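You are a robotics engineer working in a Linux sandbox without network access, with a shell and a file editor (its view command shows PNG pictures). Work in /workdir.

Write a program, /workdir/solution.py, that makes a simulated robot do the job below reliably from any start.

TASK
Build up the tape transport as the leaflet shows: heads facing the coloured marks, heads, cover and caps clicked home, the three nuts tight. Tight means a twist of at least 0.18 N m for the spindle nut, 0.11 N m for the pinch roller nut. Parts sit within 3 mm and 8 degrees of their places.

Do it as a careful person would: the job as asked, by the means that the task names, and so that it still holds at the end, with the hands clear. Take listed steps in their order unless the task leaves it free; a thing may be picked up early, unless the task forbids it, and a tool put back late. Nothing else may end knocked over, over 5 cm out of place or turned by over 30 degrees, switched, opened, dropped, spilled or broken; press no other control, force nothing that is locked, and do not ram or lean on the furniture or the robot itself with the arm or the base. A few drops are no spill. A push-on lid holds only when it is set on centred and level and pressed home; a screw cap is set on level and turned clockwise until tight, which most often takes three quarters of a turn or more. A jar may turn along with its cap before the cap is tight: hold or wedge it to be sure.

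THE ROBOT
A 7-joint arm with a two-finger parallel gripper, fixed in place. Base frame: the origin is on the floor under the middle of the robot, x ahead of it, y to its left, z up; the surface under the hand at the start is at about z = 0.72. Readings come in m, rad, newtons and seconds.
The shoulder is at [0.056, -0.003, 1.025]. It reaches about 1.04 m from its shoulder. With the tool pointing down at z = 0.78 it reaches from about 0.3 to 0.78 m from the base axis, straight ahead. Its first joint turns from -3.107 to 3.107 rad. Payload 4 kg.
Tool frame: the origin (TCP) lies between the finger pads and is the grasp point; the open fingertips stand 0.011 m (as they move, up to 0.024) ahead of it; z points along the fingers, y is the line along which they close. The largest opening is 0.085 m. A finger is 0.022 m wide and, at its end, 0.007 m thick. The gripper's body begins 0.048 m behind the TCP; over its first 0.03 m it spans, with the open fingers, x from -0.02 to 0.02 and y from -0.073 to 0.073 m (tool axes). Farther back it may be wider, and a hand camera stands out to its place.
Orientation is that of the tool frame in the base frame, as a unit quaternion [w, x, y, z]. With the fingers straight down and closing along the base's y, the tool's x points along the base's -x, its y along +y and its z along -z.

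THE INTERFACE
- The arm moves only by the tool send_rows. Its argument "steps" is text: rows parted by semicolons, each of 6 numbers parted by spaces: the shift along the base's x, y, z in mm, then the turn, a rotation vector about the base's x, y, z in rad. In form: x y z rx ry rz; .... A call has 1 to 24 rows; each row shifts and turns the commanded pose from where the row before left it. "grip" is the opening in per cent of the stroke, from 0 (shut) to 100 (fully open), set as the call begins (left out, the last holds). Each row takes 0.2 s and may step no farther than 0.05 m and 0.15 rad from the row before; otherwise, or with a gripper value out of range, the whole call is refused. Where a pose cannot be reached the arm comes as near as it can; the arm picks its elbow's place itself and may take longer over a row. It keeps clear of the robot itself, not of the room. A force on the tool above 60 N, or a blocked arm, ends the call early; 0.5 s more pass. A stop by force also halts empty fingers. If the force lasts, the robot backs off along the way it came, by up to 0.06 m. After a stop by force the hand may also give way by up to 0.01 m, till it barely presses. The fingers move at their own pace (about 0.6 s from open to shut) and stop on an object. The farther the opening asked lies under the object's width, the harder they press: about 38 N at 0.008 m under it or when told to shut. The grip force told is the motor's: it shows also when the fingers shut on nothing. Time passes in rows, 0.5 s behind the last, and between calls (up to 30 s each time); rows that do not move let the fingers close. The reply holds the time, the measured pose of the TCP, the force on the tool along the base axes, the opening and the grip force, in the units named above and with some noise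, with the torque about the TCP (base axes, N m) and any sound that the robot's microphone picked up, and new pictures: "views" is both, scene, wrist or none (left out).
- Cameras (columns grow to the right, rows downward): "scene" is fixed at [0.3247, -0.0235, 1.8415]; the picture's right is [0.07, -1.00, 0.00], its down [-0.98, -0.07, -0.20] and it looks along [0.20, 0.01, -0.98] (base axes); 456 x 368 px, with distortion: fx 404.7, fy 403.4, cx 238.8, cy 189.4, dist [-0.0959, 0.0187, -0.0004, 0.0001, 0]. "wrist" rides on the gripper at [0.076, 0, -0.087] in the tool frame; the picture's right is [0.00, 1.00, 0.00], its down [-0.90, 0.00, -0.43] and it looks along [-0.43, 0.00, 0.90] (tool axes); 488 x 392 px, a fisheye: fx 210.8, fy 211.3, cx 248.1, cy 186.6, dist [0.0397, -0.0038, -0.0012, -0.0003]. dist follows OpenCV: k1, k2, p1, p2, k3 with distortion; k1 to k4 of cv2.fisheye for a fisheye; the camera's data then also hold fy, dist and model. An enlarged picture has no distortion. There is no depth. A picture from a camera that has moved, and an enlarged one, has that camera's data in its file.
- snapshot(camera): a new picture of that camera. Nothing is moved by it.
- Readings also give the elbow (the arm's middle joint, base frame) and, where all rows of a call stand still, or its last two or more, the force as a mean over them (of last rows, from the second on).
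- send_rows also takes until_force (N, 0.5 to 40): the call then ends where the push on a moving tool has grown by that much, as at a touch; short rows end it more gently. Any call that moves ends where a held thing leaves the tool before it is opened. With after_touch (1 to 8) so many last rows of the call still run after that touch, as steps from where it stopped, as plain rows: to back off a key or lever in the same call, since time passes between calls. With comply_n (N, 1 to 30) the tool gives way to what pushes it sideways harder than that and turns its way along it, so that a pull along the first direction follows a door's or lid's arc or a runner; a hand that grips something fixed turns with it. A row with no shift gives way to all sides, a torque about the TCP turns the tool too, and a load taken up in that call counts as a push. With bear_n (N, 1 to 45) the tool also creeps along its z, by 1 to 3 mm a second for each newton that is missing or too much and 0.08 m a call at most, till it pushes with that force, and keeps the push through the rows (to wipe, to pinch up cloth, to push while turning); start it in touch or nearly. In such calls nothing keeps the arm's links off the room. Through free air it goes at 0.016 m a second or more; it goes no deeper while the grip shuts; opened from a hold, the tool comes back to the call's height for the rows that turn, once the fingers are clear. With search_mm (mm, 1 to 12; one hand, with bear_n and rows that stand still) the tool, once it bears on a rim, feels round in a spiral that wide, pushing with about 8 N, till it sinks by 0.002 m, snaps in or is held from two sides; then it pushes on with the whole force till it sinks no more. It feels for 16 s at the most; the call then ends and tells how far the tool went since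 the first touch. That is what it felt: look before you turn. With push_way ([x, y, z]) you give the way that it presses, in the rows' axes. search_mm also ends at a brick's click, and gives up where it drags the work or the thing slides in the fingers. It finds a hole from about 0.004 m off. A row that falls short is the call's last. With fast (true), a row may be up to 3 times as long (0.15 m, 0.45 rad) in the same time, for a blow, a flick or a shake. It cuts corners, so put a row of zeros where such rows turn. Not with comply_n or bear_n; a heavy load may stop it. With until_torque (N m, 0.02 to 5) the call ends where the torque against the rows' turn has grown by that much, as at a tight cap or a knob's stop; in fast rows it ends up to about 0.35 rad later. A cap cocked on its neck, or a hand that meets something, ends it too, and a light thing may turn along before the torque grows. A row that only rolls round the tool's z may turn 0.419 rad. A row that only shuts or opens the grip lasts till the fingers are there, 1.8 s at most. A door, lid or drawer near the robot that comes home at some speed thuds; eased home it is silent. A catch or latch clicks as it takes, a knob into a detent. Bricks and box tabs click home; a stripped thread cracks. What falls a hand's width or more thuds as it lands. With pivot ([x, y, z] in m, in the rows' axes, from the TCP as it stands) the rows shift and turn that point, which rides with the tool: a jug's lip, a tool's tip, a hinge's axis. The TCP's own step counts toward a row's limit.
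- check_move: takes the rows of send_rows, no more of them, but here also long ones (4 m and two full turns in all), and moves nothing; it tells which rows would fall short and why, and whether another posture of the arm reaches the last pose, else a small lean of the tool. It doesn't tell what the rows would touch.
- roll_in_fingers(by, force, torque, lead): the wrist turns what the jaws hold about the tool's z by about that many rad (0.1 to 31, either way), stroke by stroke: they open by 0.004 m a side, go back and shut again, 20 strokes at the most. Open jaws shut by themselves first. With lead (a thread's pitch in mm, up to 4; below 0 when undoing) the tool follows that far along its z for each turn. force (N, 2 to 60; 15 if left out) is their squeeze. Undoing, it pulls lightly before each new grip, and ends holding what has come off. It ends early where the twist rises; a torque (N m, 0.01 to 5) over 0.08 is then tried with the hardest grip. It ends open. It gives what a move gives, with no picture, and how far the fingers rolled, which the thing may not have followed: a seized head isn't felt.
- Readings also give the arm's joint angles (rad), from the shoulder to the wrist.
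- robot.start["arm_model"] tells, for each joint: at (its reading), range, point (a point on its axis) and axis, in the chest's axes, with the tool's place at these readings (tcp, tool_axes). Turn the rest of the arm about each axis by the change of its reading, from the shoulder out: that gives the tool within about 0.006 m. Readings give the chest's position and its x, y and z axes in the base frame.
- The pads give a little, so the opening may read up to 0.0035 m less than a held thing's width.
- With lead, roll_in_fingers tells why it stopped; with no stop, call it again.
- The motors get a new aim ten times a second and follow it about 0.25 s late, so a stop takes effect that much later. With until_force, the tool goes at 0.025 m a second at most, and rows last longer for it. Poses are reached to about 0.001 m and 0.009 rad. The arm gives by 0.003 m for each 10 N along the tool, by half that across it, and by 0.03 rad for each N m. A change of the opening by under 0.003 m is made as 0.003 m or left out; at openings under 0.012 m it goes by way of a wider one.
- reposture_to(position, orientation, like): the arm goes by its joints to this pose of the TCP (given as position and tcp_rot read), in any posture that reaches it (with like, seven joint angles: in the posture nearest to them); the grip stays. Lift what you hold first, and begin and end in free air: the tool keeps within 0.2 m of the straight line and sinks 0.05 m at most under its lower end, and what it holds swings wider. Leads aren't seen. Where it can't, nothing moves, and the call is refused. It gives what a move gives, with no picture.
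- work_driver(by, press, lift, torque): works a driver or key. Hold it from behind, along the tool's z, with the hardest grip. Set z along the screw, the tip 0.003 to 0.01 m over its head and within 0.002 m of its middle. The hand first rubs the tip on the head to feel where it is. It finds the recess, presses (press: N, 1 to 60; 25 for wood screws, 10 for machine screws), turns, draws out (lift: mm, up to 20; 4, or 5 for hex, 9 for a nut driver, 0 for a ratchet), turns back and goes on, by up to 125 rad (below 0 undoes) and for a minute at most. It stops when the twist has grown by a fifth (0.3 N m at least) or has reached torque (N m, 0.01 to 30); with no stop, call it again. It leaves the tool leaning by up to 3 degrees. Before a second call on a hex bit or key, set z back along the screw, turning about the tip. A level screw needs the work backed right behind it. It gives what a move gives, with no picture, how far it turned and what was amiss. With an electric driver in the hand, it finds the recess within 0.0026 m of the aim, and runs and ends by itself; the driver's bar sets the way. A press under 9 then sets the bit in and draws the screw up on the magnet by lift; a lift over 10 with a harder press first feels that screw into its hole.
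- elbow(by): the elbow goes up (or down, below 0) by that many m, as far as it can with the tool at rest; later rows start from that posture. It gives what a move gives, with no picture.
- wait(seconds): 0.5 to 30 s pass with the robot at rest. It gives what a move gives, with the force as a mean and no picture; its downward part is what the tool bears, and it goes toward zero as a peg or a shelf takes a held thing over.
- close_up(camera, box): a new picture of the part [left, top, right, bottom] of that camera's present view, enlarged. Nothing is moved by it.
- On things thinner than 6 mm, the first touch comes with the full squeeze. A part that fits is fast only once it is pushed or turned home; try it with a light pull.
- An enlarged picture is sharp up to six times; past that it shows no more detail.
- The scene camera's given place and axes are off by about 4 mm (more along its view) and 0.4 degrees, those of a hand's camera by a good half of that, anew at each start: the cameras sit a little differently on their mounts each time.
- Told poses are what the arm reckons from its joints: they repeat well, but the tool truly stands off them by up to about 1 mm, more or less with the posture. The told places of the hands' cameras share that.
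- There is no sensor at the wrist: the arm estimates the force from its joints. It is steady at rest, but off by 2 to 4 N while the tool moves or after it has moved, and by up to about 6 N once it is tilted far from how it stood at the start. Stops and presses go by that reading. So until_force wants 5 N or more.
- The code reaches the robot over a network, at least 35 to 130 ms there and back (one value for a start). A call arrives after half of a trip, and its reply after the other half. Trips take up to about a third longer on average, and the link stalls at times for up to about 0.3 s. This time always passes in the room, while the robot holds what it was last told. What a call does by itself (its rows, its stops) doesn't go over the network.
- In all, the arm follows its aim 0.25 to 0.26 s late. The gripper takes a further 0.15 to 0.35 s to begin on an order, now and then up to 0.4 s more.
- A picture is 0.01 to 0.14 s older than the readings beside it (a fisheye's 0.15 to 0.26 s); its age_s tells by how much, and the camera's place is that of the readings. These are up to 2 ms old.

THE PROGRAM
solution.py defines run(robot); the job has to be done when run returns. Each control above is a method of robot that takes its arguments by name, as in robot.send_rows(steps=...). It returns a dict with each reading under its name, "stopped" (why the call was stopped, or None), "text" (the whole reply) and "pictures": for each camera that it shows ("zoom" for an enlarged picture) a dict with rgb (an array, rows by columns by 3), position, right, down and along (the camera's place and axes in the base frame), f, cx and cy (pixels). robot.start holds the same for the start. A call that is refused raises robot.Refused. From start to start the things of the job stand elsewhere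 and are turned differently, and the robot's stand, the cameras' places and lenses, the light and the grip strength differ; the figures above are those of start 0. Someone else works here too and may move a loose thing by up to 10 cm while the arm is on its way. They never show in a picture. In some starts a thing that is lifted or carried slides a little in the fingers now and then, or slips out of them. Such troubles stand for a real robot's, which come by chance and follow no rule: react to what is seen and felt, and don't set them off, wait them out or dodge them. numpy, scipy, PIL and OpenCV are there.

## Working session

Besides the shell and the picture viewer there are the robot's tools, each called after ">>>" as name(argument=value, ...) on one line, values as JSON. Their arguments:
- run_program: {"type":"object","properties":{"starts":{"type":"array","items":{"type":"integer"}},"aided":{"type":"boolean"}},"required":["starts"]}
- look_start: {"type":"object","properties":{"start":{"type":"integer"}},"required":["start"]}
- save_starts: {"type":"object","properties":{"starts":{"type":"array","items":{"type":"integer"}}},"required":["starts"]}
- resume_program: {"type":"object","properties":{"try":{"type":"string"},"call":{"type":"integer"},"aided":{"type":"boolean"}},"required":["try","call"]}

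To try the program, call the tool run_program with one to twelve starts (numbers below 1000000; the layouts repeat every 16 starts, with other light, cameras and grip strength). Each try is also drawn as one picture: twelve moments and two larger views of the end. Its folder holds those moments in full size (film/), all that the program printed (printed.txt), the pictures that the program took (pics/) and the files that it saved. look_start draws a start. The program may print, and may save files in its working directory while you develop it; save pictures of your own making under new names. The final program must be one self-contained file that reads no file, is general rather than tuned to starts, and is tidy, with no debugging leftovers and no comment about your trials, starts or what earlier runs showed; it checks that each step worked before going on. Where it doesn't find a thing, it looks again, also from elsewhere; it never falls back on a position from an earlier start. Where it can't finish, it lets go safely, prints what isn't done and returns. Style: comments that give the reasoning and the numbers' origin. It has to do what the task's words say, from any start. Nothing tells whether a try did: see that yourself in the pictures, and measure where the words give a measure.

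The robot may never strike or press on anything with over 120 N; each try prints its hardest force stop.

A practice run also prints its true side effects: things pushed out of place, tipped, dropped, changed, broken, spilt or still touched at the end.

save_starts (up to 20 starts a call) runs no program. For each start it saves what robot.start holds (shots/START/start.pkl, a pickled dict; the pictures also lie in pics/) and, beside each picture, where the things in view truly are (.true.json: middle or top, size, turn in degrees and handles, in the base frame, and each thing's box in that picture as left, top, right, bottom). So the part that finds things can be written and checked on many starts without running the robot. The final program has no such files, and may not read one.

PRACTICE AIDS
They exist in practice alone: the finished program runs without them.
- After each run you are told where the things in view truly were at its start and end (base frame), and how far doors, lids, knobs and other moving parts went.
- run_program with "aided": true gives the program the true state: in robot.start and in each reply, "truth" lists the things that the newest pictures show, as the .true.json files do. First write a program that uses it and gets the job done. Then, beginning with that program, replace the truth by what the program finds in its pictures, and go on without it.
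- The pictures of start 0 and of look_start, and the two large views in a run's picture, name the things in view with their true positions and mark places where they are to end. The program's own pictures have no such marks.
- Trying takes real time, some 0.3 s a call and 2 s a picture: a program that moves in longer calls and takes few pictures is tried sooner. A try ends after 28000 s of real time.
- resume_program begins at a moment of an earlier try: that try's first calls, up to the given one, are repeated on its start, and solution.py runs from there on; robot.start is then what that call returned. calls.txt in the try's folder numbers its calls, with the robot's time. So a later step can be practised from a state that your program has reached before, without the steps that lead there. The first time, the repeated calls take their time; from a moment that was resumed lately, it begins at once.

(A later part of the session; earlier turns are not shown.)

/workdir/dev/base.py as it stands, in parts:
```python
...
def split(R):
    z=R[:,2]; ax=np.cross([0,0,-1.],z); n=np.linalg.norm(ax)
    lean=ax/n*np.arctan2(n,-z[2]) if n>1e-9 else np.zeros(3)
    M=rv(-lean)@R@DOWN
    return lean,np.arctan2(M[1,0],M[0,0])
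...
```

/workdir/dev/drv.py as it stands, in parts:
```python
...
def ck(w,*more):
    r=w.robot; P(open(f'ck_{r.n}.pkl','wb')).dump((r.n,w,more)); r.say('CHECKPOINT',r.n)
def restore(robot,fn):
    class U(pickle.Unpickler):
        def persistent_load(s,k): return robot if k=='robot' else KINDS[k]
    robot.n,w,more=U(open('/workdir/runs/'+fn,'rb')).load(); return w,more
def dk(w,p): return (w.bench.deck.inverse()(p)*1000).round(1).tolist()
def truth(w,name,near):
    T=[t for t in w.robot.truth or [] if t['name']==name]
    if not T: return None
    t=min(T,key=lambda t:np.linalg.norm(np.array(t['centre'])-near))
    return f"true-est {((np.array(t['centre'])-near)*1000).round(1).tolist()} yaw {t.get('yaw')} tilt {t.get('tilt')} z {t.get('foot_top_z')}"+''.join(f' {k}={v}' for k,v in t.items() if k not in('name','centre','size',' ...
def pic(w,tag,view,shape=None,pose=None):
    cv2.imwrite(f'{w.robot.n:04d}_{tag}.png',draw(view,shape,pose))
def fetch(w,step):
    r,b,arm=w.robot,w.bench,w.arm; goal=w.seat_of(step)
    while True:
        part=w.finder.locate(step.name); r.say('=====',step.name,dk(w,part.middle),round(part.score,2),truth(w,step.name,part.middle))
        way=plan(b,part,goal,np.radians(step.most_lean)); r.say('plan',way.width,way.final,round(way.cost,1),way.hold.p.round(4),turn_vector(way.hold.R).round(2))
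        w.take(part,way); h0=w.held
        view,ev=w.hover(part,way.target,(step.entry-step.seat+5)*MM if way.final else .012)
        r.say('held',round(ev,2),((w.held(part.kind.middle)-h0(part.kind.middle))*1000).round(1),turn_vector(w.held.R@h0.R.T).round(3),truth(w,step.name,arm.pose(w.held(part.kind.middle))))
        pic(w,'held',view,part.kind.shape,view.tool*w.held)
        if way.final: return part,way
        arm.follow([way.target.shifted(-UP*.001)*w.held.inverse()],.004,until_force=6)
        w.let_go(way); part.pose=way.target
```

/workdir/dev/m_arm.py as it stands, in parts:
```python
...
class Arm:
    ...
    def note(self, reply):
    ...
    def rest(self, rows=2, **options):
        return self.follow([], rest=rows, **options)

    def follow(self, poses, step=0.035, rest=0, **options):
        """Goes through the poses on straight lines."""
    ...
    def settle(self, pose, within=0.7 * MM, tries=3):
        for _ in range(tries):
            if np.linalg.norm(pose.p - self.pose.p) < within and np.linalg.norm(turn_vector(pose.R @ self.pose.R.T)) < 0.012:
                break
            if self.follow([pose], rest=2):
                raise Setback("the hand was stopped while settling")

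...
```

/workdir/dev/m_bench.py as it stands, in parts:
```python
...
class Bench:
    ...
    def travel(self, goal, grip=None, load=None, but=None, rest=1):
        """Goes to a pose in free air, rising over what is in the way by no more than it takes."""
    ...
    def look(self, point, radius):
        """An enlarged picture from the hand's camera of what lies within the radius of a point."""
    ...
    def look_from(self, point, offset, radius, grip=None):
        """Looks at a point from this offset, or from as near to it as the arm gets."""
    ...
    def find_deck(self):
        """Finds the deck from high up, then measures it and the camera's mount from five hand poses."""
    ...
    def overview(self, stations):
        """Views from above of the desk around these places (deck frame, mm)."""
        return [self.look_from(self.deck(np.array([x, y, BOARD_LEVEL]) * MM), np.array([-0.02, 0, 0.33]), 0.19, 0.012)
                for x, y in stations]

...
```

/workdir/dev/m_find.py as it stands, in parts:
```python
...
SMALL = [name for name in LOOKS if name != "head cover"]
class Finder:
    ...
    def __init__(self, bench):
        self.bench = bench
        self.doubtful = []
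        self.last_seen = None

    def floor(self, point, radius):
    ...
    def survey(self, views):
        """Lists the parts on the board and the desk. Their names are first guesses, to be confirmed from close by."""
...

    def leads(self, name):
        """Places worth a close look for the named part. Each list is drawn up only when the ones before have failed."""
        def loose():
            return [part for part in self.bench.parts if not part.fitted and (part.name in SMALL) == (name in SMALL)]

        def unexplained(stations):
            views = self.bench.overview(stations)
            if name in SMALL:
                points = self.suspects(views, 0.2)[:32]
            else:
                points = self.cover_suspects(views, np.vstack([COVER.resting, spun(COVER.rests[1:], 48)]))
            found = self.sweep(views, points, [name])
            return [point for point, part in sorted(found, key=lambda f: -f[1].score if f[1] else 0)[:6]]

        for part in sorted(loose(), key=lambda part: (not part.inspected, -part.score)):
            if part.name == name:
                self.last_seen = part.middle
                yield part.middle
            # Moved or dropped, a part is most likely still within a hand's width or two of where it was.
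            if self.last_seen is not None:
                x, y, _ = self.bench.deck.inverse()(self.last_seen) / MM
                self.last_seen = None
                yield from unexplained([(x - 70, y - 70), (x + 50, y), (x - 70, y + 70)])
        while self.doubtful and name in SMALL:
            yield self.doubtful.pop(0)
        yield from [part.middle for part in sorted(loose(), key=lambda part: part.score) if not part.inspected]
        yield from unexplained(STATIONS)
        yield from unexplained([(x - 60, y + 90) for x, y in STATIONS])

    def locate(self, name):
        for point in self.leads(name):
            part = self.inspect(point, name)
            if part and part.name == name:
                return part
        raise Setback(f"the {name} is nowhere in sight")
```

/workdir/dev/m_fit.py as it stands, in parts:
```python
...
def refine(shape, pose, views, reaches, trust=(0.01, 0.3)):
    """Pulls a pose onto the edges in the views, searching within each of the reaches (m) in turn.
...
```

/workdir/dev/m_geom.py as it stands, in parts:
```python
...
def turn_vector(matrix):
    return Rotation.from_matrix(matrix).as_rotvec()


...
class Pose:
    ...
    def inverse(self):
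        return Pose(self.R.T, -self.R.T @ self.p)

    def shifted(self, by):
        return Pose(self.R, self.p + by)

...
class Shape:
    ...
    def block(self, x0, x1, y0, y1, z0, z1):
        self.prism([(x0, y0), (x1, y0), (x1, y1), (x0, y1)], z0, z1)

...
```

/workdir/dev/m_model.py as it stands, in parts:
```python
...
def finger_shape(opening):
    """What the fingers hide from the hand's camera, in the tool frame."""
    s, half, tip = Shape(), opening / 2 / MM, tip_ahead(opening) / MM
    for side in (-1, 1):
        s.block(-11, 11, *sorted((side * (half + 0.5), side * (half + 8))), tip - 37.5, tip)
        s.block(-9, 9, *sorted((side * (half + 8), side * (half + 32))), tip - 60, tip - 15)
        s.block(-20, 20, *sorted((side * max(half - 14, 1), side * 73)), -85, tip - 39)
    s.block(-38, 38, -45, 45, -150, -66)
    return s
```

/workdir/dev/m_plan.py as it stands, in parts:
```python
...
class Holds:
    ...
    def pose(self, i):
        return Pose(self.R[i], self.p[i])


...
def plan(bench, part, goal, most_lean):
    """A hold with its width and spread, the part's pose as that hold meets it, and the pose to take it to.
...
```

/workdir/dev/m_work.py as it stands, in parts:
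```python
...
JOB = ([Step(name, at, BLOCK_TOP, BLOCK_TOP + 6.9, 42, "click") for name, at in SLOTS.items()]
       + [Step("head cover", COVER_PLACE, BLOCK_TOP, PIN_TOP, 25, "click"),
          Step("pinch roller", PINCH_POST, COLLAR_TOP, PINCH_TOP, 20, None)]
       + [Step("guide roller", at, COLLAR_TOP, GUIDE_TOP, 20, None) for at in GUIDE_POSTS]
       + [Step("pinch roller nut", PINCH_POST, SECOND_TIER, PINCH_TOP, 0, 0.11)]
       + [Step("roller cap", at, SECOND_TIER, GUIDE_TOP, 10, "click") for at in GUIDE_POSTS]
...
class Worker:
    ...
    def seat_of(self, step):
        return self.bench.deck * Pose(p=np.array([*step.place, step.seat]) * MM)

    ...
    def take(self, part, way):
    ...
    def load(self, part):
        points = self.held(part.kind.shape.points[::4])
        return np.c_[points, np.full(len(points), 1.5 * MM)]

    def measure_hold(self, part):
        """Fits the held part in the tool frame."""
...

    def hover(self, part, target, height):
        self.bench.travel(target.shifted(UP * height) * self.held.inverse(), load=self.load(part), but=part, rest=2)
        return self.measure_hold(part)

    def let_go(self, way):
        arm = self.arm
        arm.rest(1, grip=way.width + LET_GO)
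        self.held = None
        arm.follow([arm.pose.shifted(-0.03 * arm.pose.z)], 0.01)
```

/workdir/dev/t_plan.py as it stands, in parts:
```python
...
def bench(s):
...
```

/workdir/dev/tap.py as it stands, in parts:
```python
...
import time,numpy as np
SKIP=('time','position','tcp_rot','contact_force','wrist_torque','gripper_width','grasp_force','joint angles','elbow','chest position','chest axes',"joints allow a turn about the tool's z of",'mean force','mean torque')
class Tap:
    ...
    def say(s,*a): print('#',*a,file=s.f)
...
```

```bash
cd /workdir/runs/014_start0; grep -E "^(339|340|341|404|405|406|447|448|449|31[2-9]) " log.txt | sed -E 's/ j=\[[^]]*\]//' | cut -c1-260; ls *.png | tr '\n' ' '; python - <<'E'
import cv2,glob,numpy as np
fs=sorted(glob.glob('0*.png'))[-8:]
im=[cv2.resize(cv2.imread(f),(400,400)) for f in fs]
cv2.imwrite('/workdir/v/a.png',np.vstack([np.hstack(im[:4]),np.hstack(im[4:])]))
E
```

```text
312 [291s cpu0.0] send_rows {'n': 3, 'd': [0.99, -0.35, -2.05, 0.03, 0.01, 0.0]} -> [0.5674, 0.056, 0.8393] F[0.8, 1.4, -0.5] w0.038 g37.5 
313 [292s cpu0.0] send_rows {'n': 3, 'd': [0.07, 0.23, -0.26, 0.0, 0.0, 0.0]} -> [0.5675, 0.0561, 0.838] F[0.3, 1.7, 0.8] w0.038 g37.8 
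314 [293s cpu0.0] send_rows {'n': 3, 'd': [0.03, 0.19, 0.19, -0.0, -0.0, -0.0]} -> [0.567, 0.057, 0.8389] F[-0.1, 1.3, 0.2] w0.038 g37.5 
315 [293s cpu0.0] send_rows {'until_force': 7, 'n': 7, 'd': [0.21, -0.12, -19.12, -0.0, -0.0, -0.0]} -> [0.5675, 0.0567, 0.8243] F[0.4, 1.3, 2.2] w0.038 g37.7 stopped in row 7: the force on the tool changed by as much as was asked; the commanded pose now lies 
316 [295s cpu0.0] send_rows {'bear_n': 10, 'push_way': [0, 0, -1], 'n': 8, 'd': [0.0, 0.0, 0.0, 0.0, 0.0, 0.0]} -> [0.5676, 0.0567, 0.8241] F[-1.7, 1.0, 9.2] w0.038 g37.1 
317 [298s cpu0.0] send_rows {'bear_n': 14, 'push_way': [0, 0, -1], 'n': 8, 'd': [0.0, 0.0, 0.0, 0.0, 0.0, 0.0]} -> [0.5676, 0.0567, 0.8241] F[-2.7, 0.7, 12.7] w0.038 g37.5 
318 [301s cpu0.0] send_rows {'bear_n': 18, 'push_way': [0, 0, -1], 'n': 8, 'd': [0.0, 0.0, 0.0, 0.0, 0.0, 0.0]} -> [0.5677, 0.0567, 0.824] F[-4.0, 0.4, 18.4] w0.038 g38.0 
319 [303s cpu0.0] send_rows {'bear_n': 22, 'push_way': [0, 0, -1], 'n': 8, 'd': [0.0, 0.0, 0.0, 0.0, 0.0, 0.0]} -> [0.5677, 0.0567, 0.824] F[-5.4, 0.1, 22.0] w0.038 g37.4 
339 [323s cpu0.0] send_rows {'n': 3, 'd': [0.49, 0.08, -1.63, 0.01, -0.03, 0.0]} -> [0.5465, -0.0314, 0.8339] F[1.8, -0.6, -1.4] w0.0328 g38.3 
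340 [323s cpu0.0] send_rows {'n': 3, 'd': [-0.14, -0.18, -0.17, 0.01, 0.0, -0.0]} -> [0.5463, -0.0317, 0.833] F[1.0, 0.6, -1.1] w0.0328 g37.9 
341 [324s cpu0.0] send_rows {'until_force': 7, 'n': 11, 'd': [-0.07, -0.07, -30.35, -0.01, 0.0, 0.0]} -> [0.5456, -0.0319, 0.8275] F[1.2, 0.8, -0.1] w0.0328 g38.7 stopped in row 4: the force on the tool changed by as much as was asked; the commanded pose now l
404 [370s cpu0.0] send_rows {'n': 3, 'd': [0.47, 0.05, -2.38, -0.01, 0.01, 0.0]} -> [0.5676, 0.1635, 0.8336] F[1.8, 1.5, 1.1] w0.0244 g37.5 
405 [371s cpu0.0] send_rows {'until_force': 7, 'n': 10, 'd': [0.02, -0.04, -29.09, 0.0, 0.0, 0.0]} -> [0.568, 0.1639, 0.8294] F[1.5, 1.3, -0.8] w0.0244 g38.0 stopped in row 5: the force on the tool changed by as much as was asked; the commanded pose now lies o
406 [372s cpu0.0] send_rows {'grip': 37.65, 'n': 1, 'd': [0.0, 0.0, 0.0, 0.0, 0.0, 0.0]} -> [0.568, 0.164, 0.8296] F[1.4, 1.0, -0.7] w0.0324 g0.2 
447 [400s cpu0.0] send_rows {'n': 3, 'd': [0.74, -0.1, -1.66, 0.0, 0.01, 0.0]} -> [0.5869, -0.0868, 0.8318] F[1.3, -0.2, 0.4] w0.0248 g37.9 
448 [401s cpu0.0] send_rows {'n': 3, 'd': [0.23, 0.06, 0.16, 0.0, 0.0, 0.0]} -> [0.5876, -0.087, 0.8323] F[1.3, -0.5, 0.3] w0.0248 g37.9 
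449 [401s cpu0.0] send_rows {'until_force': 7, 'n': 10, 'd': [-0.02, 0.13, -29.01, 0.0, -0.0, -0.0]} -> [0.5879, -0.0863, 0.8063] F[0.4, 0.0, 5.7] w0.0248 g37.4 
0059_held.png 0092_held.png 0102_done.png 0120_held.png 0141_held.png 0149_done.png 0205_held.png 0227_held.png 0235_done.png 0311_held.png 0323_done.png 0338_held.png 0344_done.png 0403_held.png 0408_done.png 0446_held.png 0452_done.png film.png 
```

View /workdir/v/a.png

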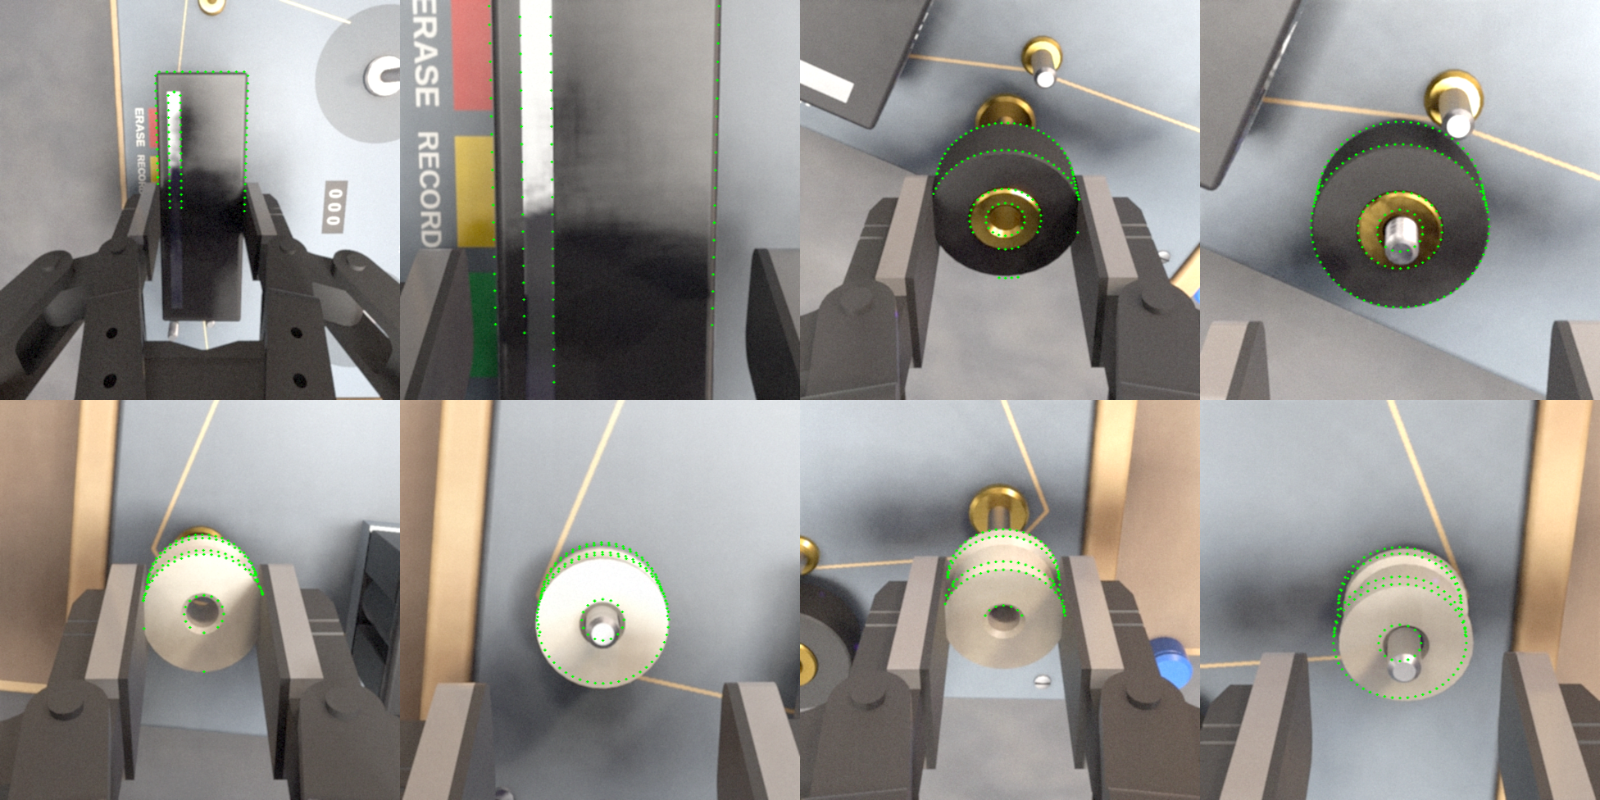

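```bash
cd /workdir/runs/014_start0; head -3 calls.txt; tail -2 calls.txt; wc -l calls.txt; cd /workdir/dev; python - <<'E'
s=open('m_model.py').read()
s=s.replace("""        s.block(-20, 20, *sorted((side * max(half - 14, 1), side * 73)), -85, tip - 39)
""","""        s.block(-20, 20, *sorted((side * min(half, 0.6 * half + 5), side * 73)), tip - 55, tip - 39)
        s.block(-20, 20, *sorted((side * 5, side * 73)), -85, tip - 55)
""")
open('m_model.py','w').write(s)
s=open('m_find.py').read()
old=s[s.index("        for part in sorted(loose(), key=lambda part: (not part.inspected"):s.index("        while self.doubtful and name in SMALL:")]
new='''        listed = sorted(loose(), key=lambda part: (not part.inspected, -part.score))
        for point in ([] if lost_at is None else [lost_at]) + [part.middle for part in listed if part.name == name]:
            if point is not lost_at:
                yield point
            # Moved or dropped, a part is most likely still within a hand's width or two of where it was.
            x, y, _ = self.bench.deck.inverse()(point) / MM
            yield from unexplained([(x - 70, y - 70), (x + 50, y), (x - 70, y + 70)])
'''
s=s.replace(old,new).replace("        self.last_seen = None\n","").replace("def leads(self, name):","def leads(self, name, lost_at):").replace("def locate(self, name):\n        for point in self.leads(name):","def locate(self, name, lost_at=None):\n        for point in self.leads(name, lost_at):")
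open('m_find.py','w').write(s)
E
```

```text
1 3.0 s reposture_to
2 5.0 s send_rows
3 5.0 s close_up
501 783.9 s send_rows
502 784.0 s close_up
502 calls.txt
```

```bash
cd /workdir; cat > solution.py <<'E'
import sys; sys.path.insert(0,'/workdir/dev')
from drv import *
def run(robot):
    r=Tap(robot); w,(k,part,way)=restore(r,'014_start0/ck_311.pkl'); b=w.bench; arm=w.arm; step=JOB[k]
    seat=way.target*w.held.inverse()
    arm.settle(seat.shifted(UP*(step.entry-step.seat+3)*MM))
    arm.follow([seat.shifted(-UP*.002)],.003,until_force=7)
    def rep(): r.say('off seat',((arm.pose.p-seat.p)*1000).round(1),arm.force)
    rep()
    for n in (24,27,30,33,36,39,42):
        arm.heard=''; arm.rest(8,bear_n=n,push_way=[0,0,-1]); rep()
        if 'heard' in arm.heard: break
    w.let_go(way); part.pose,part.fitted=way.target,True
    v=b.look_from(way.target.p,np.array([-.15,0,.12]),.08); pic(w,'done',v,part.kind.shape,way.target); r.say(truth(w,step.name,way.target(part.kind.middle)))
    for k,step in list(enumerate(JOB))[4:8]:
        for _ in range(3):
            try: part,way=fetch(w,step); break
            except Setback as e: r.say(e)
        seat=way.target*w.held.inverse()
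        arm.settle(seat.shifted(UP*(step.entry-step.seat+3)*MM)); ck(w,k,part,way)
        for _ in range(4):
            arm.follow([seat.shifted(-UP*.002)],.003,until_force=10); rep()
            if arm.pose.p[2]-seat.p[2]<.002 or step.fastening: break
        if step.fastening:
            ck(w,k,part,way)
            for _ in range(3):
                o=arm.note(r.roll_in_fingers(by=31,lead=1.0,torque=.15)); rep()
        w.let_go(way); v=b.look(way.target.p,.04); pic(w,'done',v,part.kind.shape,way.target); r.say(truth(w,step.name,way.target(part.kind.middle)))
        part.pose,part.fitted=way.target,True
E
cat > dev/lg.sh <<'E'
#!/bin/bash
# condensed log: notes, sounds, stops, special calls
grep -E "^#|heard|roll_in|$2_zzz" /workdir/runs/$1/log.txt | sed -E 's/ j=\[[^]]*\]//; s/^([0-9]+) \[[^]]*\] send_rows.*heard/\1 heard/; s/\[[0-9]+s cpu[0-9.]+\] //' | cut -c1-${3:-420}
E
chmod +x dev/lg.sh
```

```text
(no output)
```

>>> resume_program(try="014_start0", call=311, aided=true)

```text
start 0: the program ran to its end; ended at 862 s after 142 calls; force stops 0; side effects: none; picture: runs/015_start0/film.png
truly, at the start (base frame, m): reel table middle [0.648, 0.327, 0.74], turned 32.0 degrees; guide roller middle [0.678, -0.303, 0.74], turned -179.0 degrees; reel table middle [0.596, 0.435, 0.736], turned -166.0 degrees; guide roller middle [0.816, -0.245, 0.74], turned -68.0 degrees; pinch roller middle [0.646, -0.252, 0.74], turned -8.0 degrees; erase head middle [0.67, -0.162, 0.741], turned -79.0 degrees; record head middle [0.498, -0.351, 0.729], turned -98.0 degrees; play head middle [0.809, -0.046, 0.741], turned -101.0 degrees; head cover middle [0.742, 0.408, 0.745], turned -109.0 degrees; spindle nut middle [0.543, 0.248, 0.738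], turned 127.0 degrees; roller cap middle [0.505, -0.151, 0.738], turned 51.0 degrees; spindle nut middle [0.422, 0.38, 0.727], turned -29.0 degrees; roller cap middle [0.43, -0.213, 0.726], turned 91.0 degrees; pinch roller nut middle [0.53, -0.311, 0.738], turned 88.0 degrees; red synthesiser plug middle [0.541, -0.364, 0.727], turned -90.0 degrees; red synthesiser plug middle [0.541, -0.406, 0.727], turned -90.0 degrees
truly, at the end (base frame, m): reel table middle [0.648, 0.327, 0.74], turned 32.0 degrees; guide roller middle [0.587, -0.087, 0.784], turned -154.0 degrees; reel table middle [0.596, 0.435, 0.736], turned -166.0 degrees; guide roller middle [0.573, 0.163, 0.784], turned -55.0 degrees; pinch roller middle [0.549, -0.03, 0.784], turned 45.0 degrees; erase head middle [0.655, -0.15, 0.741], turned -74.0 degrees; record head middle [0.498, -0.351, 0.729], turned -98.0 degrees; play head middle [0.809, -0.046, 0.741], turned -102.0 degrees; head cover middle [0.742, 0.409, 0.745], turned -109.0 degrees; spindle nut middle [0.543, 0.248, 0.738], turned 127.0 degrees; roller cap middle [0.505, -0.151, 0.738], turned 51.0 degrees; spindle nut middle [0.422, 0.38, 0.727], turned -29.0 degrees; roller cap middle [0.43, -0.213, 0.726], turned 91.0 degrees; pinch roller nut middle [0.549, -0.03, 0.799], turned 120.0 degrees; tape transport middle [0.623, 0.04, 0.767], turned -90.0 degrees; brown work board middle [0.663, 0.04, 0.731], turned -90.0 degrees
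```

```bash
cd /workdir; dev/lg.sh 015_start0
```

```text
# off seat [-0.8 -0.5 -1.9] [0.6 0.8 0.8]
# off seat [ -0.4  -0.2 -15.6] [-1.35  1.01 15.17]
# off seat [ -0.4  -0.2 -15.6] [-3.05  1.25 26.61]
# off seat [ -0.4  -0.2 -15.6] [-3.75  1.2  29.7 ]
# off seat [ -0.4  -0.2 -15.6] [-4.48  1.07 32.55]
# off seat [ -0.4  -0.2 -15.6] [-5.3   1.02 35.43]
# off seat [ -0.4  -0.2 -15.6] [-6.21  0.86 39.02]
# off seat [ -0.4  -0.2 -15.6] [-6.91  0.74 41.81]
# true-est [174.9, 346.3, -50.0] yaw -109.0 tilt 14 z [0.72, 0.77]
# ===== pinch roller [23.5, -291.8, -31.7] 0.63 true-est [0.1, 0.2, -0.7] yaw -8.0 tilt 0 z [0.732, 0.748]
# plan 0.034 True 0.7 [0.004  0.     0.0279] [0.   3.14 0.  ]
# the hand didn't arrive (stopped in row 5: the held thing left the tool; the commanded pose is now the measured one)
# ===== pinch roller [-1.3, -235.3, -31.9] 0.69 true-est [-0.3, -0.3, -0.5] yaw 5.0 tilt 0 z [0.732, 0.748]
# plan 0.034 True 0.8 [0.004  0.     0.0279] [0.   3.14 0.  ]
# held 0.75 [-1.2 -0.2  1.6] [-0.021 -0.015 -0.   ] true-est [1.6, -0.3, 0.8] yaw 49.0 tilt 2 z [0.806, 0.823]
# CHECKPOINT 370
# off seat [-0.3 -0.4 22.6] [ 1.4  0.  -0.5]
# off seat [-0.4 -0.6 22.5] [ 1.3 -0.4  0.5]
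# off seat [-0.5 -0.4 22.3] [0.3 0.  0.5]
# off seat [-0.1 -0.  13.9] [-0.1 -0.7  1.1]
# true-est [0.1, 0.2, 0.2] yaw 45.0 tilt 0 z [0.776, 0.792]
# ===== guide roller [161.5, -240.0, -31.0] 0.66 true-est [0.0, 0.7, -1.5] yaw -66.0 tilt 0 z [0.732, 0.748]
# plan 0.025 True 0.9 [0.0038 0.     0.0298] [-0.   -2.97 -0.  ]
# held 0.6 [ 0.1 -0.2  0.6] [0.008 0.011 0.001] true-est [0.7, -0.4, -0.4] yaw -56.0 tilt 0 z [0.804, 0.82]
# CHECKPOINT 406
# off seat [-0.4 -0.1  0.9] [0.2 0.6 6.1]
# true-est [-0.3, -0.7, 0.0] yaw -55.0 tilt 0 z [0.776, 0.792]
# ===== guide roller [55.8, -342.9, -31.7] 0.7 true-est [-0.1, 0.4, -0.8] yaw -179.0 tilt 0 z [0.732, 0.748]
# plan 0.025 True 0.5 [0.     0.     0.0291] [0.   3.14 0.  ]
# held 0.61 [-0.1 -0.3  0.2] [-0.004  0.013  0.   ] true-est [-0.2, -1.1, -0.4] yaw -153.0 tilt 0 z [0.804, 0.82]
# CHECKPOINT 427
# off seat [0.7 0.3 0.7] [-0.8 -0.3  7.7]
# true-est [0.2, -0.7, 0.0] yaw -154.0 tilt 0 z [0.776, 0.792]
# ===== pinch roller nut [-91.5, -351.3, -34.1] 0.77 true-est [-0.8, 0.5, -0.3] yaw 88.0 tilt 0 z [0.732, 0.745]
# plan 0.023 True 0.7 [0.     0.     0.0287] [0.   3.14 0.  ]
# held 0.81 [-0.6 -0.2  0.3] [-0.005 -0.05  -0.   ] true-est [0.4, -0.5, 0.0] yaw 115.0 tilt 0 z [0.807, 0.82]
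# CHECKPOINT 446
# off seat [0.3 0.6 6.6] [2.5 0.2 0.9]
# CHECKPOINT 447
448 roll_in_fingers {'by': 31, 'lead': 1.0, 'torque': 0.15} -> [0.5482, -0.0293, 0.8259] F[1.4, 1.1, 0.7] w0.0344 g0.1 fingers rolled: 16.232 | strokes: 6
# off seat [-0.5  1.1  5.2] [1.54 1.21 0.75]
449 roll_in_fingers {'by': 31, 'lead': 1.0, 'torque': 0.15} -> [0.5486, -0.0294, 0.8255] F[2.4, -0.3, 0.2] w0.0344 g0.0 fingers rolled: 15.708 | strokes: 6
# off seat [-0.1  1.   4.8] [ 2.46 -0.13  0.25]
450 roll_in_fingers {'by': 31, 'lead': 1.0, 'torque': 0.15} -> [0.5484, -0.0294, 0.8257] F[0.7, 0.2, -0.2] w0.0344 g0.0 fingers rolled: 5.166 | strokes: 4 | stopped: the twist at the wrist rose to the torque asked for
# off seat [-0.3  1.   5. ] [ 1.01  0.04 -0.36]
# true-est [0.1, 0.2, 0.5] yaw 120.0 tilt 0 z [0.793, 0.806]
```

```bash
cd /workdir/runs/015_start0; head -8 log.txt | sed -E 's/ j=\[[^]]*\]//' | cut -c1-220;  grep -E "^(37[1-6]|44[5-9]|45[0-3]) " log.txt | sed -E 's/ j=\[[^]]*\]//' | cut -c1-260; grep -E "^(44[5-9]|45[0-3]) " calls.txt; sed -n '43,47p;56,60p' calls.txt; sed -n '43,47p;56,60p' ../014_start0/calls.txt
```

```text
312 [0s cpu0.0] send_rows {'n': 3, 'd': [0.99, -0.35, -2.05, 0.03, 0.01, 0.0]} -> [0.5753, 0.0085, 0.8453] F[1.4, 0.2, 1.0] w0.0 g28.5 
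313 [0s cpu0.0] send_rows {'n': 19, 'd': [-7.71, 48.15, -6.75, 0.11, 0.84, -2.24]} -> [0.5664, 0.0566, 0.839] F[0.1, -0.6, 0.9] w0.0 g28.2 
314 [2s cpu0.0] send_rows {'n': 3, 'd': [0.42, 0.02, -0.16, 0.0, 0.0, 0.0]} -> [0.567, 0.0564, 0.8388] F[0.0, -0.8, 1.0] w0.0 g28.0 
315 [2s cpu0.0] send_rows {'until_force': 7, 'n': 7, 'd': [0.21, 0.09, -19.09, -0.0, 0.0, -0.0]} -> [0.5668, 0.0561, 0.8196] F[0.6, 0.8, 0.8] w0.0 g28.2 
# off seat [-0.8 -0.5 -1.9] [0.6 0.8 0.8]
316 [3s cpu0.0] send_rows {'bear_n': 24, 'push_way': [0, 0, -1], 'n': 8, 'd': [0.0, 0.0, 0.0, 0.0, 0.0, 0.0]} -> [0.5672, 0.0564, 0.8059] F[-2.8, 1.3, 25.1] w0.0 g28.0 
# off seat [ -0.4  -0.2 -15.6] [-1.35  1.01 15.17]
317 [5s cpu0.0] send_rows {'bear_n': 27, 'push_way': [0, 0, -1], 'n': 8, 'd': [0.0, 0.0, 0.0, 0.0, 0.0, 0.0]} -> [0.5672, 0.0564, 0.8059] F[-2.9, 1.1, 26.7] w0.0 g28.0 
371 [60s cpu0.0] send_rows {'until_force': 10, 'n': 11, 'd': [-0.17, 0.04, -30.41, 0.0, 0.0, -0.01]} -> [0.5463, -0.0325, 0.8277] F[1.4, 0.0, -0.5] w0.0336 g37.7 stopped in row 5: the force on the tool changed by as much as was asked; the commanded pose now li
372 [61s cpu0.0] send_rows {'until_force': 10, 'n': 9, 'd': [0.31, 0.42, -24.64, -0.0, 0.01, -0.01]} -> [0.5462, -0.0327, 0.8276] F[1.3, -0.4, 0.5] w0.0336 g37.9 stopped in row 4: the force on the tool changed by as much as was asked; the commanded pose now li
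373 [62s cpu0.0] send_rows {'until_force': 10, 'n': 9, 'd': [0.41, 0.62, -24.54, -0.0, 0.01, 0.0]} -> [0.5461, -0.0325, 0.8274] F[0.3, 0.0, 0.5] w0.0336 g38.0 stopped in row 4: the force on the tool changed by as much as was asked; the commanded pose now lies 
374 [63s cpu0.0] send_rows {'until_force': 10, 'n': 9, 'd': [0.51, 0.42, -24.34, -0.0, 0.01, 0.0]} -> [0.5465, -0.0321, 0.819] F[-0.1, -0.7, 1.1] w0.0336 g37.6 stopped in row 6: the force on the tool changed by as much as was asked; the commanded pose now lies
375 [64s cpu0.0] send_rows {'grip': 48.24, 'n': 1, 'd': [0.0, 0.0, 0.0, 0.0, 0.0, 0.0]} -> [0.5474, -0.0319, 0.819] F[0.7, -1.4, 0.9] w0.0416 g0.1 
376 [65s cpu0.0] send_rows {'n': 4, 'd': [0.65, -0.66, 29.99, 0.0, 0.0, 0.0]} -> [0.5473, -0.033, 0.8485] F[1.3, -0.6, -0.5] w0.0416 g0.1 
445 [134s cpu0.0] close_up {'camera': 'wrist', 'box': [189, 161, 308, 276]}
446 [136s cpu0.0] send_rows {'n': 3, 'd': [-0.63, -0.37, -1.8, -0.0, -0.05, -0.0]} -> [0.5491, -0.0307, 0.8333] F[1.4, 0.4, -0.1] w0.0228 g38.2 
447 [136s cpu0.0] send_rows {'until_force': 10, 'n': 5, 'd': [-0.14, 0.11, -14.53, 0.0, -0.0, 0.01]} -> [0.549, -0.0298, 0.8273] F[2.5, 0.2, 0.9] w0.0228 g38.0 stopped in row 5: the force on the tool changed by as much as was asked; the commanded pose now lies
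448 [137s cpu0.0] roll_in_fingers {'by': 31, 'lead': 1.0, 'torque': 0.15} -> [0.5482, -0.0293, 0.8259] F[1.4, 1.1, 0.7] w0.0344 g0.1 fingers rolled: 16.232 | strokes: 6
449 [185s cpu0.0] roll_in_fingers {'by': 31, 'lead': 1.0, 'torque': 0.15} -> [0.5486, -0.0294, 0.8255] F[2.4, -0.3, 0.2] w0.0344 g0.0 fingers rolled: 15.708 | strokes: 6
450 [245s cpu0.0] roll_in_fingers {'by': 31, 'lead': 1.0, 'torque': 0.15} -> [0.5484, -0.0294, 0.8257] F[0.7, 0.2, -0.2] w0.0344 g0.0 fingers rolled: 5.166 | strokes: 4 | stopped: the twist at the wrist rose to the torque asked for
451 [274s cpu0.0] send_rows {'grip': 35.29, 'n': 1, 'd': [0.0, 0.0, 0.0, 0.0, 0.0, 0.0]} -> [0.5484, -0.0294, 0.8256] F[0.8, 0.0, -0.4] w0.0304 g0.0 
452 [274s cpu0.0] send_rows {'n': 3, 'd': [-0.91, 0.89, 29.91, 0.0, 0.0, 0.0]} -> [0.5473, -0.0285, 0.856] F[2.2, 1.4, -1.2] w0.0304 g0.0 
453 [275s cpu0.0] close_up {'camera': 'wrist', 'box': [200, 141, 298, 239]}
445 687.2 s close_up
446 688.4 s send_rows
447 690.1 s send_rows
448 751.7 s roll_in_fingers
449 822.4 s roll_in_fingers
450 859.9 s roll_in_fingers
451 861.0 s send_rows
452 862.2 s send_rows
453 862.2 s close_up
43 67.0 s send_rows
44 67.1 s close_up
45 72.1 s send_rows
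46 72.2 s close_up
47 74.0 s send_rows
56 88.9 s send_rows
57 89.6 s send_rows
58 90.5 s elbow
59 90.5 s close_up
60 92.0 s send_rows
43 67.0 s send_rows
44 67.1 s close_up
45 72.1 s send_rows
46 72.2 s close_up
47 74.0 s send_rows
56 88.9 s send_rows
57 93.2 s send_rows
58 94.4 s elbow
59 94.5 s close_up
60 95.9 s send_rows
```

View /workdir/runs/015_start0/film.png

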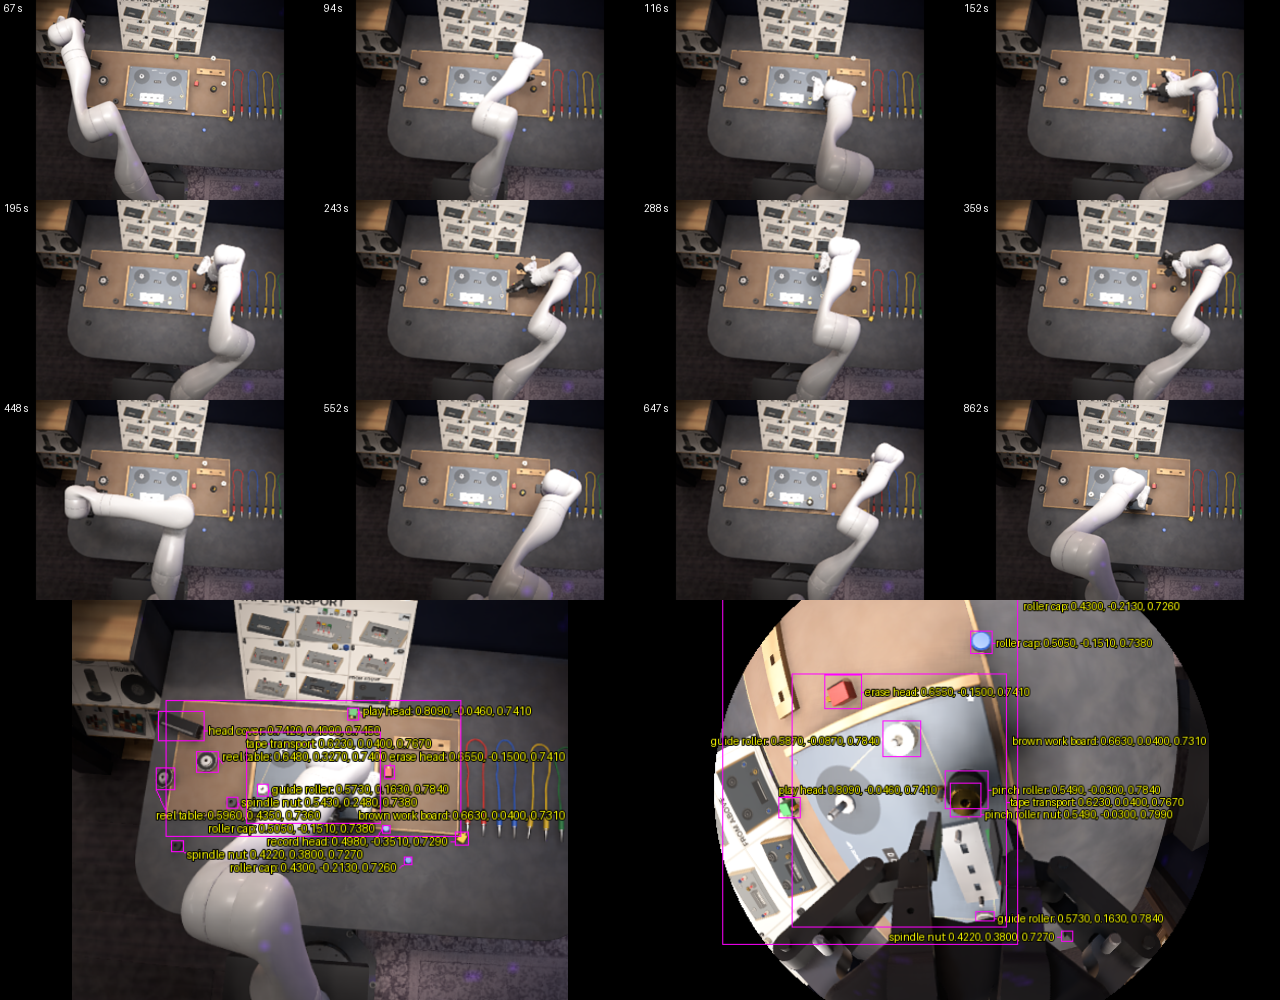

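```bash
cd /workdir/dev
python - <<'E'
s=open('m_work.py').read()
old=s[s.index("    def hover("):s.index("    def let_go(")]
new='''    def hover(self, part, target):
        """Holds the part over its target, clear of all on the deck, and gives the tool pose that would put it there.

        The arm's reckoning is off by a millimetre that varies with its posture, so the deck is measured anew from here.
        """
        bench = self.bench
        lowest = target(part.kind.shape.points)[:, 2].min() - bench.deck.p[2]
        bench.travel(target.shifted(UP * (0.038 - lowest)) * self.held.inverse(), load=self.load(part), but=part, rest=3)
        self.measure_hold(part)
        view = bench.look(target.p, 0.075)
        view.screens += [(other.kind.shape, other.pose) for other in bench.parts if other is not part]
        view.screens.append((part.kind.shape, view.tool * self.held))
        here = refine(DECK, bench.deck, [view], np.array([2.5, 2, 1.5, 1, 0.7]) * MM, (0.001, 0.001, 0.0004, 0.001, 0.001, 0.002))
        return here * bench.deck.inverse() * target * self.held.inverse()

'''
s=s.replace(old,new)
open('m_work.py','w').write(s)
s=open('drv.py').read()
s=s[:s.index("def fetch(")]+'''def fetch(w,step):
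    r,b,arm=w.robot,w.bench,w.arm; goal=w.seat_of(step); lost=None
    for _ in range(8):
      try:
        part=w.finder.locate(step.name,lost); lost=None; r.say('=====',step.name,dk(w,part.middle),round(part.score,2),truth(w,step.name,part.middle))
        way=plan(b,part,goal,np.radians(step.most_lean)); r.say('plan',way.width,way.final,round(way.cost,1),way.hold.p.round(4),turn_vector(way.hold.R).round(2))
        w.take(part,way); h0=w.held
        seat=w.hover(part,way.target); loc=(seat*w.held).p-way.target.p
        r.say('held(world)',(arm.pose.R@(w.held(part.kind.middle)-h0(part.kind.middle))*1000).round(1),turn_vector(w.held.R@h0.R.T).round(3),'local',(loc*1000).round(1),truth(w,step.name,arm.pose(w.held(part.kind.middle))-loc))
        if way.final: return part,way,seat
        arm.follow([seat.shifted(-UP*.001)],.005,until_force=6)
        w.let_go(way); part.pose=way.target
      except Setback as e:
        r.say('SETBACK',e)
        if 'left the tool' in str(e) or 'in the fingers' in str(e): lost=arm.pose.p; b.parts.remove(part); arm.follow([arm.pose.shifted(UP*.04)])
'''
open('drv.py','w').write(s)
E
cat > ../solution.py <<'E'
import sys; sys.path.insert(0,'/workdir/dev')
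from drv import *
def run(robot):
    r=Tap(robot); w=Worker(r); b=w.bench; arm=w.arm
    b.find_deck(); w.finder.survey(b.overview(STATIONS)); ck(w)
    for k,step in enumerate(JOB):
        if k in (6,9,11,13): continue
        part,way,seat=fetch(w,step); ck(w,k,part,way,seat)
        def rep(): r.say('off seat',((arm.pose.p-seat.p)*1000).round(1),arm.force,arm.reply['wrist_torque'],arm.reply['text'].split('chest axes')[1].split('\n',1)[-1].replace('\n',' | ')[-230:])
        off=np.array([.0025,0,0]) if k in (1,5) else 0
        arm.follow([seat.shifted(off+UP*(step.entry-step.seat+3)*MM)],.005,until_force=7)
        arm.settle(seat.shifted(off+UP*(step.entry-step.seat+3)*MM))
        arm.follow([seat.shifted(off-UP*.002)],.003,until_force=7); rep()
        if step.fastening=='click':
            arm.heard=''; arm.rest(2,bear_n=20,push_way=[0,0,-1],search_mm=4); rep()
            for n in (24,28,32,36,40):
                if 'heard' in arm.heard: break
                arm.rest(8,bear_n=n,push_way=[0,0,-1]); rep()
        elif step.fastening:
            ck(w,k,part,way,seat)
            if k==7:
                for _ in range(4):
                    arm.note(r.roll_in_fingers(by=31,lead=1.0,torque=.15)); rep()
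                    if arm.reply['stopped']: break
                    arm.follow([arm.pose.shifted(-UP*.0025)])
        elif arm.pose.p[2]-seat.p[2]>.002:
            arm.rest(2,bear_n=12,push_way=[0,0,-1],search_mm=4); rep()
        w.let_go(way); v=b.look(way.target.p,.04); pic(w,'done',v,part.kind.shape,way.target); r.say(truth(w,step.name,way.target(part.kind.middle)))
        part.pose,part.fitted=way.target,True
E
```

```text
(no output)
```

>>> run_program(starts=[7], aided=true)

```text
start 7: the program crashed; ended at 770 s after 529 calls; force stops 0; side effects: none; picture: runs/016_start7/film.png
truly, at the start (base frame, m): reel table middle [0.613, 0.268, 0.74], turned -90.0 degrees; guide roller middle [0.653, -0.256, 0.74], turned -57.0 degrees; reel table middle [0.601, 0.383, 0.74], turned -122.0 degrees; guide roller middle [0.71, -0.336, 0.74], turned 138.0 degrees; pinch roller middle [0.596, -0.206, 0.74], turned -101.0 degrees; erase head middle [0.758, -0.16, 0.741], turned -109.0 degrees; record head middle [0.767, -0.292, 0.741], turned -60.0 degrees; play head middle [0.745, 0.003, 0.741], turned -42.0 degrees; head cover middle [0.753, 0.324, 0.746], turned 95.0 degrees; spindle nut middle [0.455, 0.266, 0.738], turned 149.0 degrees; roller cap middle [0.512, -0.258, 0.738], turned 127.0 degrees; spindle nut middle [0.513, 0.396, 0.738], turned 150.0 degrees; roller cap middle [0.463, -0.233, 0.738], turned 47.0 degrees; pinch roller nut middle [0.349, -0.28, 0.727], turned 137.0 degrees; red synthesiser plug middle [0.491, -0.364, 0.727], turned -90.0 degrees; red synthesiser plug middle [0.491, -0.406, 0.727], turned -90.0 degrees
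truly, at the end (base frame, m): reel table middle [0.613, 0.268, 0.74], turned -90.0 degrees; guide roller middle [0.653, -0.256, 0.74], turned -57.0 degrees; reel table middle [0.601, 0.383, 0.74], turned -122.0 degrees; guide roller middle [0.71, -0.336, 0.74], turned 138.0 degrees; pinch roller middle [0.596, -0.206, 0.74], turned -101.0 degrees; erase head middle [0.516, 0.093, 0.788], turned -90.0 degrees; record head middle [0.517, 0.062, 0.787], turned -89.0 degrees; play head middle [0.516, 0.032, 0.788], turned -90.0 degrees; head cover middle [0.753, 0.324, 0.746], turned 96.0 degrees; spindle nut middle [0.455, 0.266, 0.738], turned 149.0 degrees; roller cap middle [0.512, -0.258, 0.738], turned 127.0 degrees; spindle nut middle [0.513, 0.396, 0.738], turned 150.0 degrees; roller cap middle [0.463, -0.233, 0.738], turned 47.0 degrees; pinch roller nut middle [0.349, -0.28, 0.727], turned 137.0 degrees; tape transport leaflet middle [0.886, 0.04, 0.853], turned -90.0 degrees; brown work board middle [0.613, 0.04, 0.731], turned -90.0 degrees
Traceback (most recent call last):
  File "solution.py", line 8, in run
    part,way,seat=fetch(w,step); ck(w,k,part,way,seat)
    ^^^^^^^^^^^^^
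TypeError: cannot unpack non-iterable NoneType object
```

```bash
cd /workdir; dev/lg.sh 016_start7 | grep -v "^# plan\|CHECKP" | sed -E "s/joints allow a turn about the tool's z of[^|]*\|//"
```

```text
# ===== erase head [186.0, -200.1, -31.5] 0.64 true-est [-1.5, 0.9, 0.6] yaw -109.0 tilt 90 z [0.732, 0.75]
# held(world) [-0.5 -0.6 -1.4] [-0.007  0.054 -0.008] local [-0.3 -0.1  0.1] true-est [-0.6, 1.0, 1.4] yaw 138.0 tilt 90 z [0.81, 0.829]
# ===== erase head [5.1, 0.4, 8.6] 0.7 true-est [-0.8, 1.1, 0.5] yaw -133.0 tilt 90 z [0.772, 0.79]
# held(world) [ 0.1  0.3 -1. ] [-0.003 -0.024 -0.007] local [-0.3  0.2  0. ] true-est [-1.8, -1.1, 0.8] yaw -90.0 tilt 0 z [0.808, 0.837]
# off seat [0.2 0.4 5.8] [3.6 0.  2.8] [0.11, 0.06, 0.16] stopped in row 4: the force on the tool changed by as much as was asked; the commanded pose now lies on the row's line, as far along as the tool got
88 heard: snap | stopped in row 2: it sank and bears again, or is held from two sides; the commanded pose is now the measured one
# off seat [ 0.1  3.5 -0.1] [0.47 1.2  9.54] [-0.03, -0.01, -0.05] heard: snap | stopped in row 2: it sank and bears again, or is held from two sides; the commanded pose is now the measured one
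# true-est [-1.4, 1.5, 0.5] yaw -90.0 tilt 5 z [0.773, 0.804]
# ===== record head [193.3, -332.5, -31.6] 0.69 true-est [0.4, 1.3, 0.6] yaw -61.0 tilt 90 z [0.732, 0.75]
# held(world) [-0.  -0.5 -0.9] [ 0.009 -0.015 -0.004] local [-0.1 -0.3 -0.2] true-est [-0.3, 0.2, 1.0] yaw 48.0 tilt 89 z [0.81, 0.829]
# ===== record head [3.3, -0.1, 9.5] 0.71 true-est [-1.0, 0.7, -0.4] yaw -117.0 tilt 90 z [0.772, 0.79]
# held(world) [ 0.4  0.9 -1.5] [ 0.001 -0.014  0.023] local [-0.4  0.2  0.1] true-est [-2.1, 0.3, 0.5] yaw -90.0 tilt 0 z [0.809, 0.838]
# off seat [ 2.7 -0.4  6.5] [1.5 1.1 1.4] [-0.1, 0.02, 0.07] stopped in row 4: the force on the tool changed by as much as was asked; the commanded pose now lies on the row's line, as far along as the tool got
137 heard: snap | stopped in row 2: it sank and bears again, or is held from two sides; the commanded pose is now the measured one
# off seat [ 0.8  0.4 -1.5] [0.67 0.24 9.52] [-0.26, 0.05, 0.04] heard: snap | stopped in row 2: it sank and bears again, or is held from two sides; the commanded pose is now the measured one
# true-est [-1.3, 0.5, -0.5] yaw -89.0 tilt 0 z [0.773, 0.802]
# ===== play head [172.0, -36.9, -31.1] 0.65 true-est [-0.7, 0.6, 0.2] yaw -42.0 tilt 90 z [0.732, 0.75]
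# held(world) [-0.1 -0.  -1.3] [-0.004  0.065  0.004] local [-0.1 -0.1 -0.1] true-est [-1.4, 1.4, 0.7] yaw 141.0 tilt 90 z [0.809, 0.827]
# ===== play head [3.9, 1.1, 9.7] 0.63 true-est [-0.7, 0.5, -0.6] yaw -119.0 tilt 90 z [0.772, 0.79]
# held(world) [ 0.3  1.3 -0.8] [-0.032 -0.041 -0.005] local [-0.1  0.2 -0. ] true-est [-0.7, 0.4, 0.8] yaw -90.0 tilt 0 z [0.81, 0.839]
# off seat [-0.3  0.8  5.7] [0.8 1.6 1.4] [-0.29, 0.0, 0.1] stopped in row 4: the force on the tool changed by as much as was asked; the commanded pose now lies on the row's line, as far along as the tool got
183 heard: snap | stopped in row 2: it sank and bears again, or is held from two sides; the commanded pose is now the measured one
# off seat [ 0.4  0.2 -0.5] [-0.49  0.99  9.38] [-0.03, -0.08, -0.06] heard: snap | stopped in row 2: it sank and bears again, or is held from two sides; the commanded pose is now the measured one
# true-est [-1.3, 0.5, 0.5] yaw -90.0 tilt 1 z [0.773, 0.802]
# ===== head cover [179.5, 284.7, -25.1] 0.82 true-est [-0.6, 0.1, -0.9] yaw 96.0 tilt 0 z [0.732, 0.761]
# SETBACK no way to get hold of the head cover
# ===== head cover [180.3, 284.4, -26.0] 0.78 true-est [-1.4, 0.4, 0.0] yaw 96.0 tilt 0 z [0.732, 0.761]
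# SETBACK no way to get hold of the head cover
# ===== head cover [179.9, 284.0, -25.1] 0.75 true-est [-1.0, 0.8, -0.9] yaw 96.0 tilt 0 z [0.732, 0.761]
# SETBACK no way to get hold of the head cover
# ===== head cover [179.6, 284.3, -24.3] 0.79 true-est [-0.7, 0.5, -1.6] yaw 96.0 tilt 0 z [0.732, 0.761]
# SETBACK no way to get hold of the head cover
# ===== head cover [179.6, 284.6, -25.9] 0.81 true-est [-0.7, 0.2, -0.0] yaw 96.0 tilt 0 z [0.732, 0.761]
# SETBACK no way to get hold of the head cover
# ===== head cover [179.9, 284.4, -25.0] 0.8 true-est [-1.0, 0.3, -1.0] yaw 96.0 tilt 0 z [0.732, 0.761]
# SETBACK no way to get hold of the head cover
# ===== head cover [35.0, 142.5, -27.1] 0.76 true-est [144.1, 142.1, 1.2] yaw 96.0 tilt 0 z [0.732, 0.761]
# SETBACK no way to get hold of the head cover
# ===== head cover [180.0, 284.4, -27.1] 0.69 true-est [-1.1, 0.4, 1.2] yaw 96.0 tilt 0 z [0.732, 0.761]
# SETBACK no way to get hold of the head cover
```

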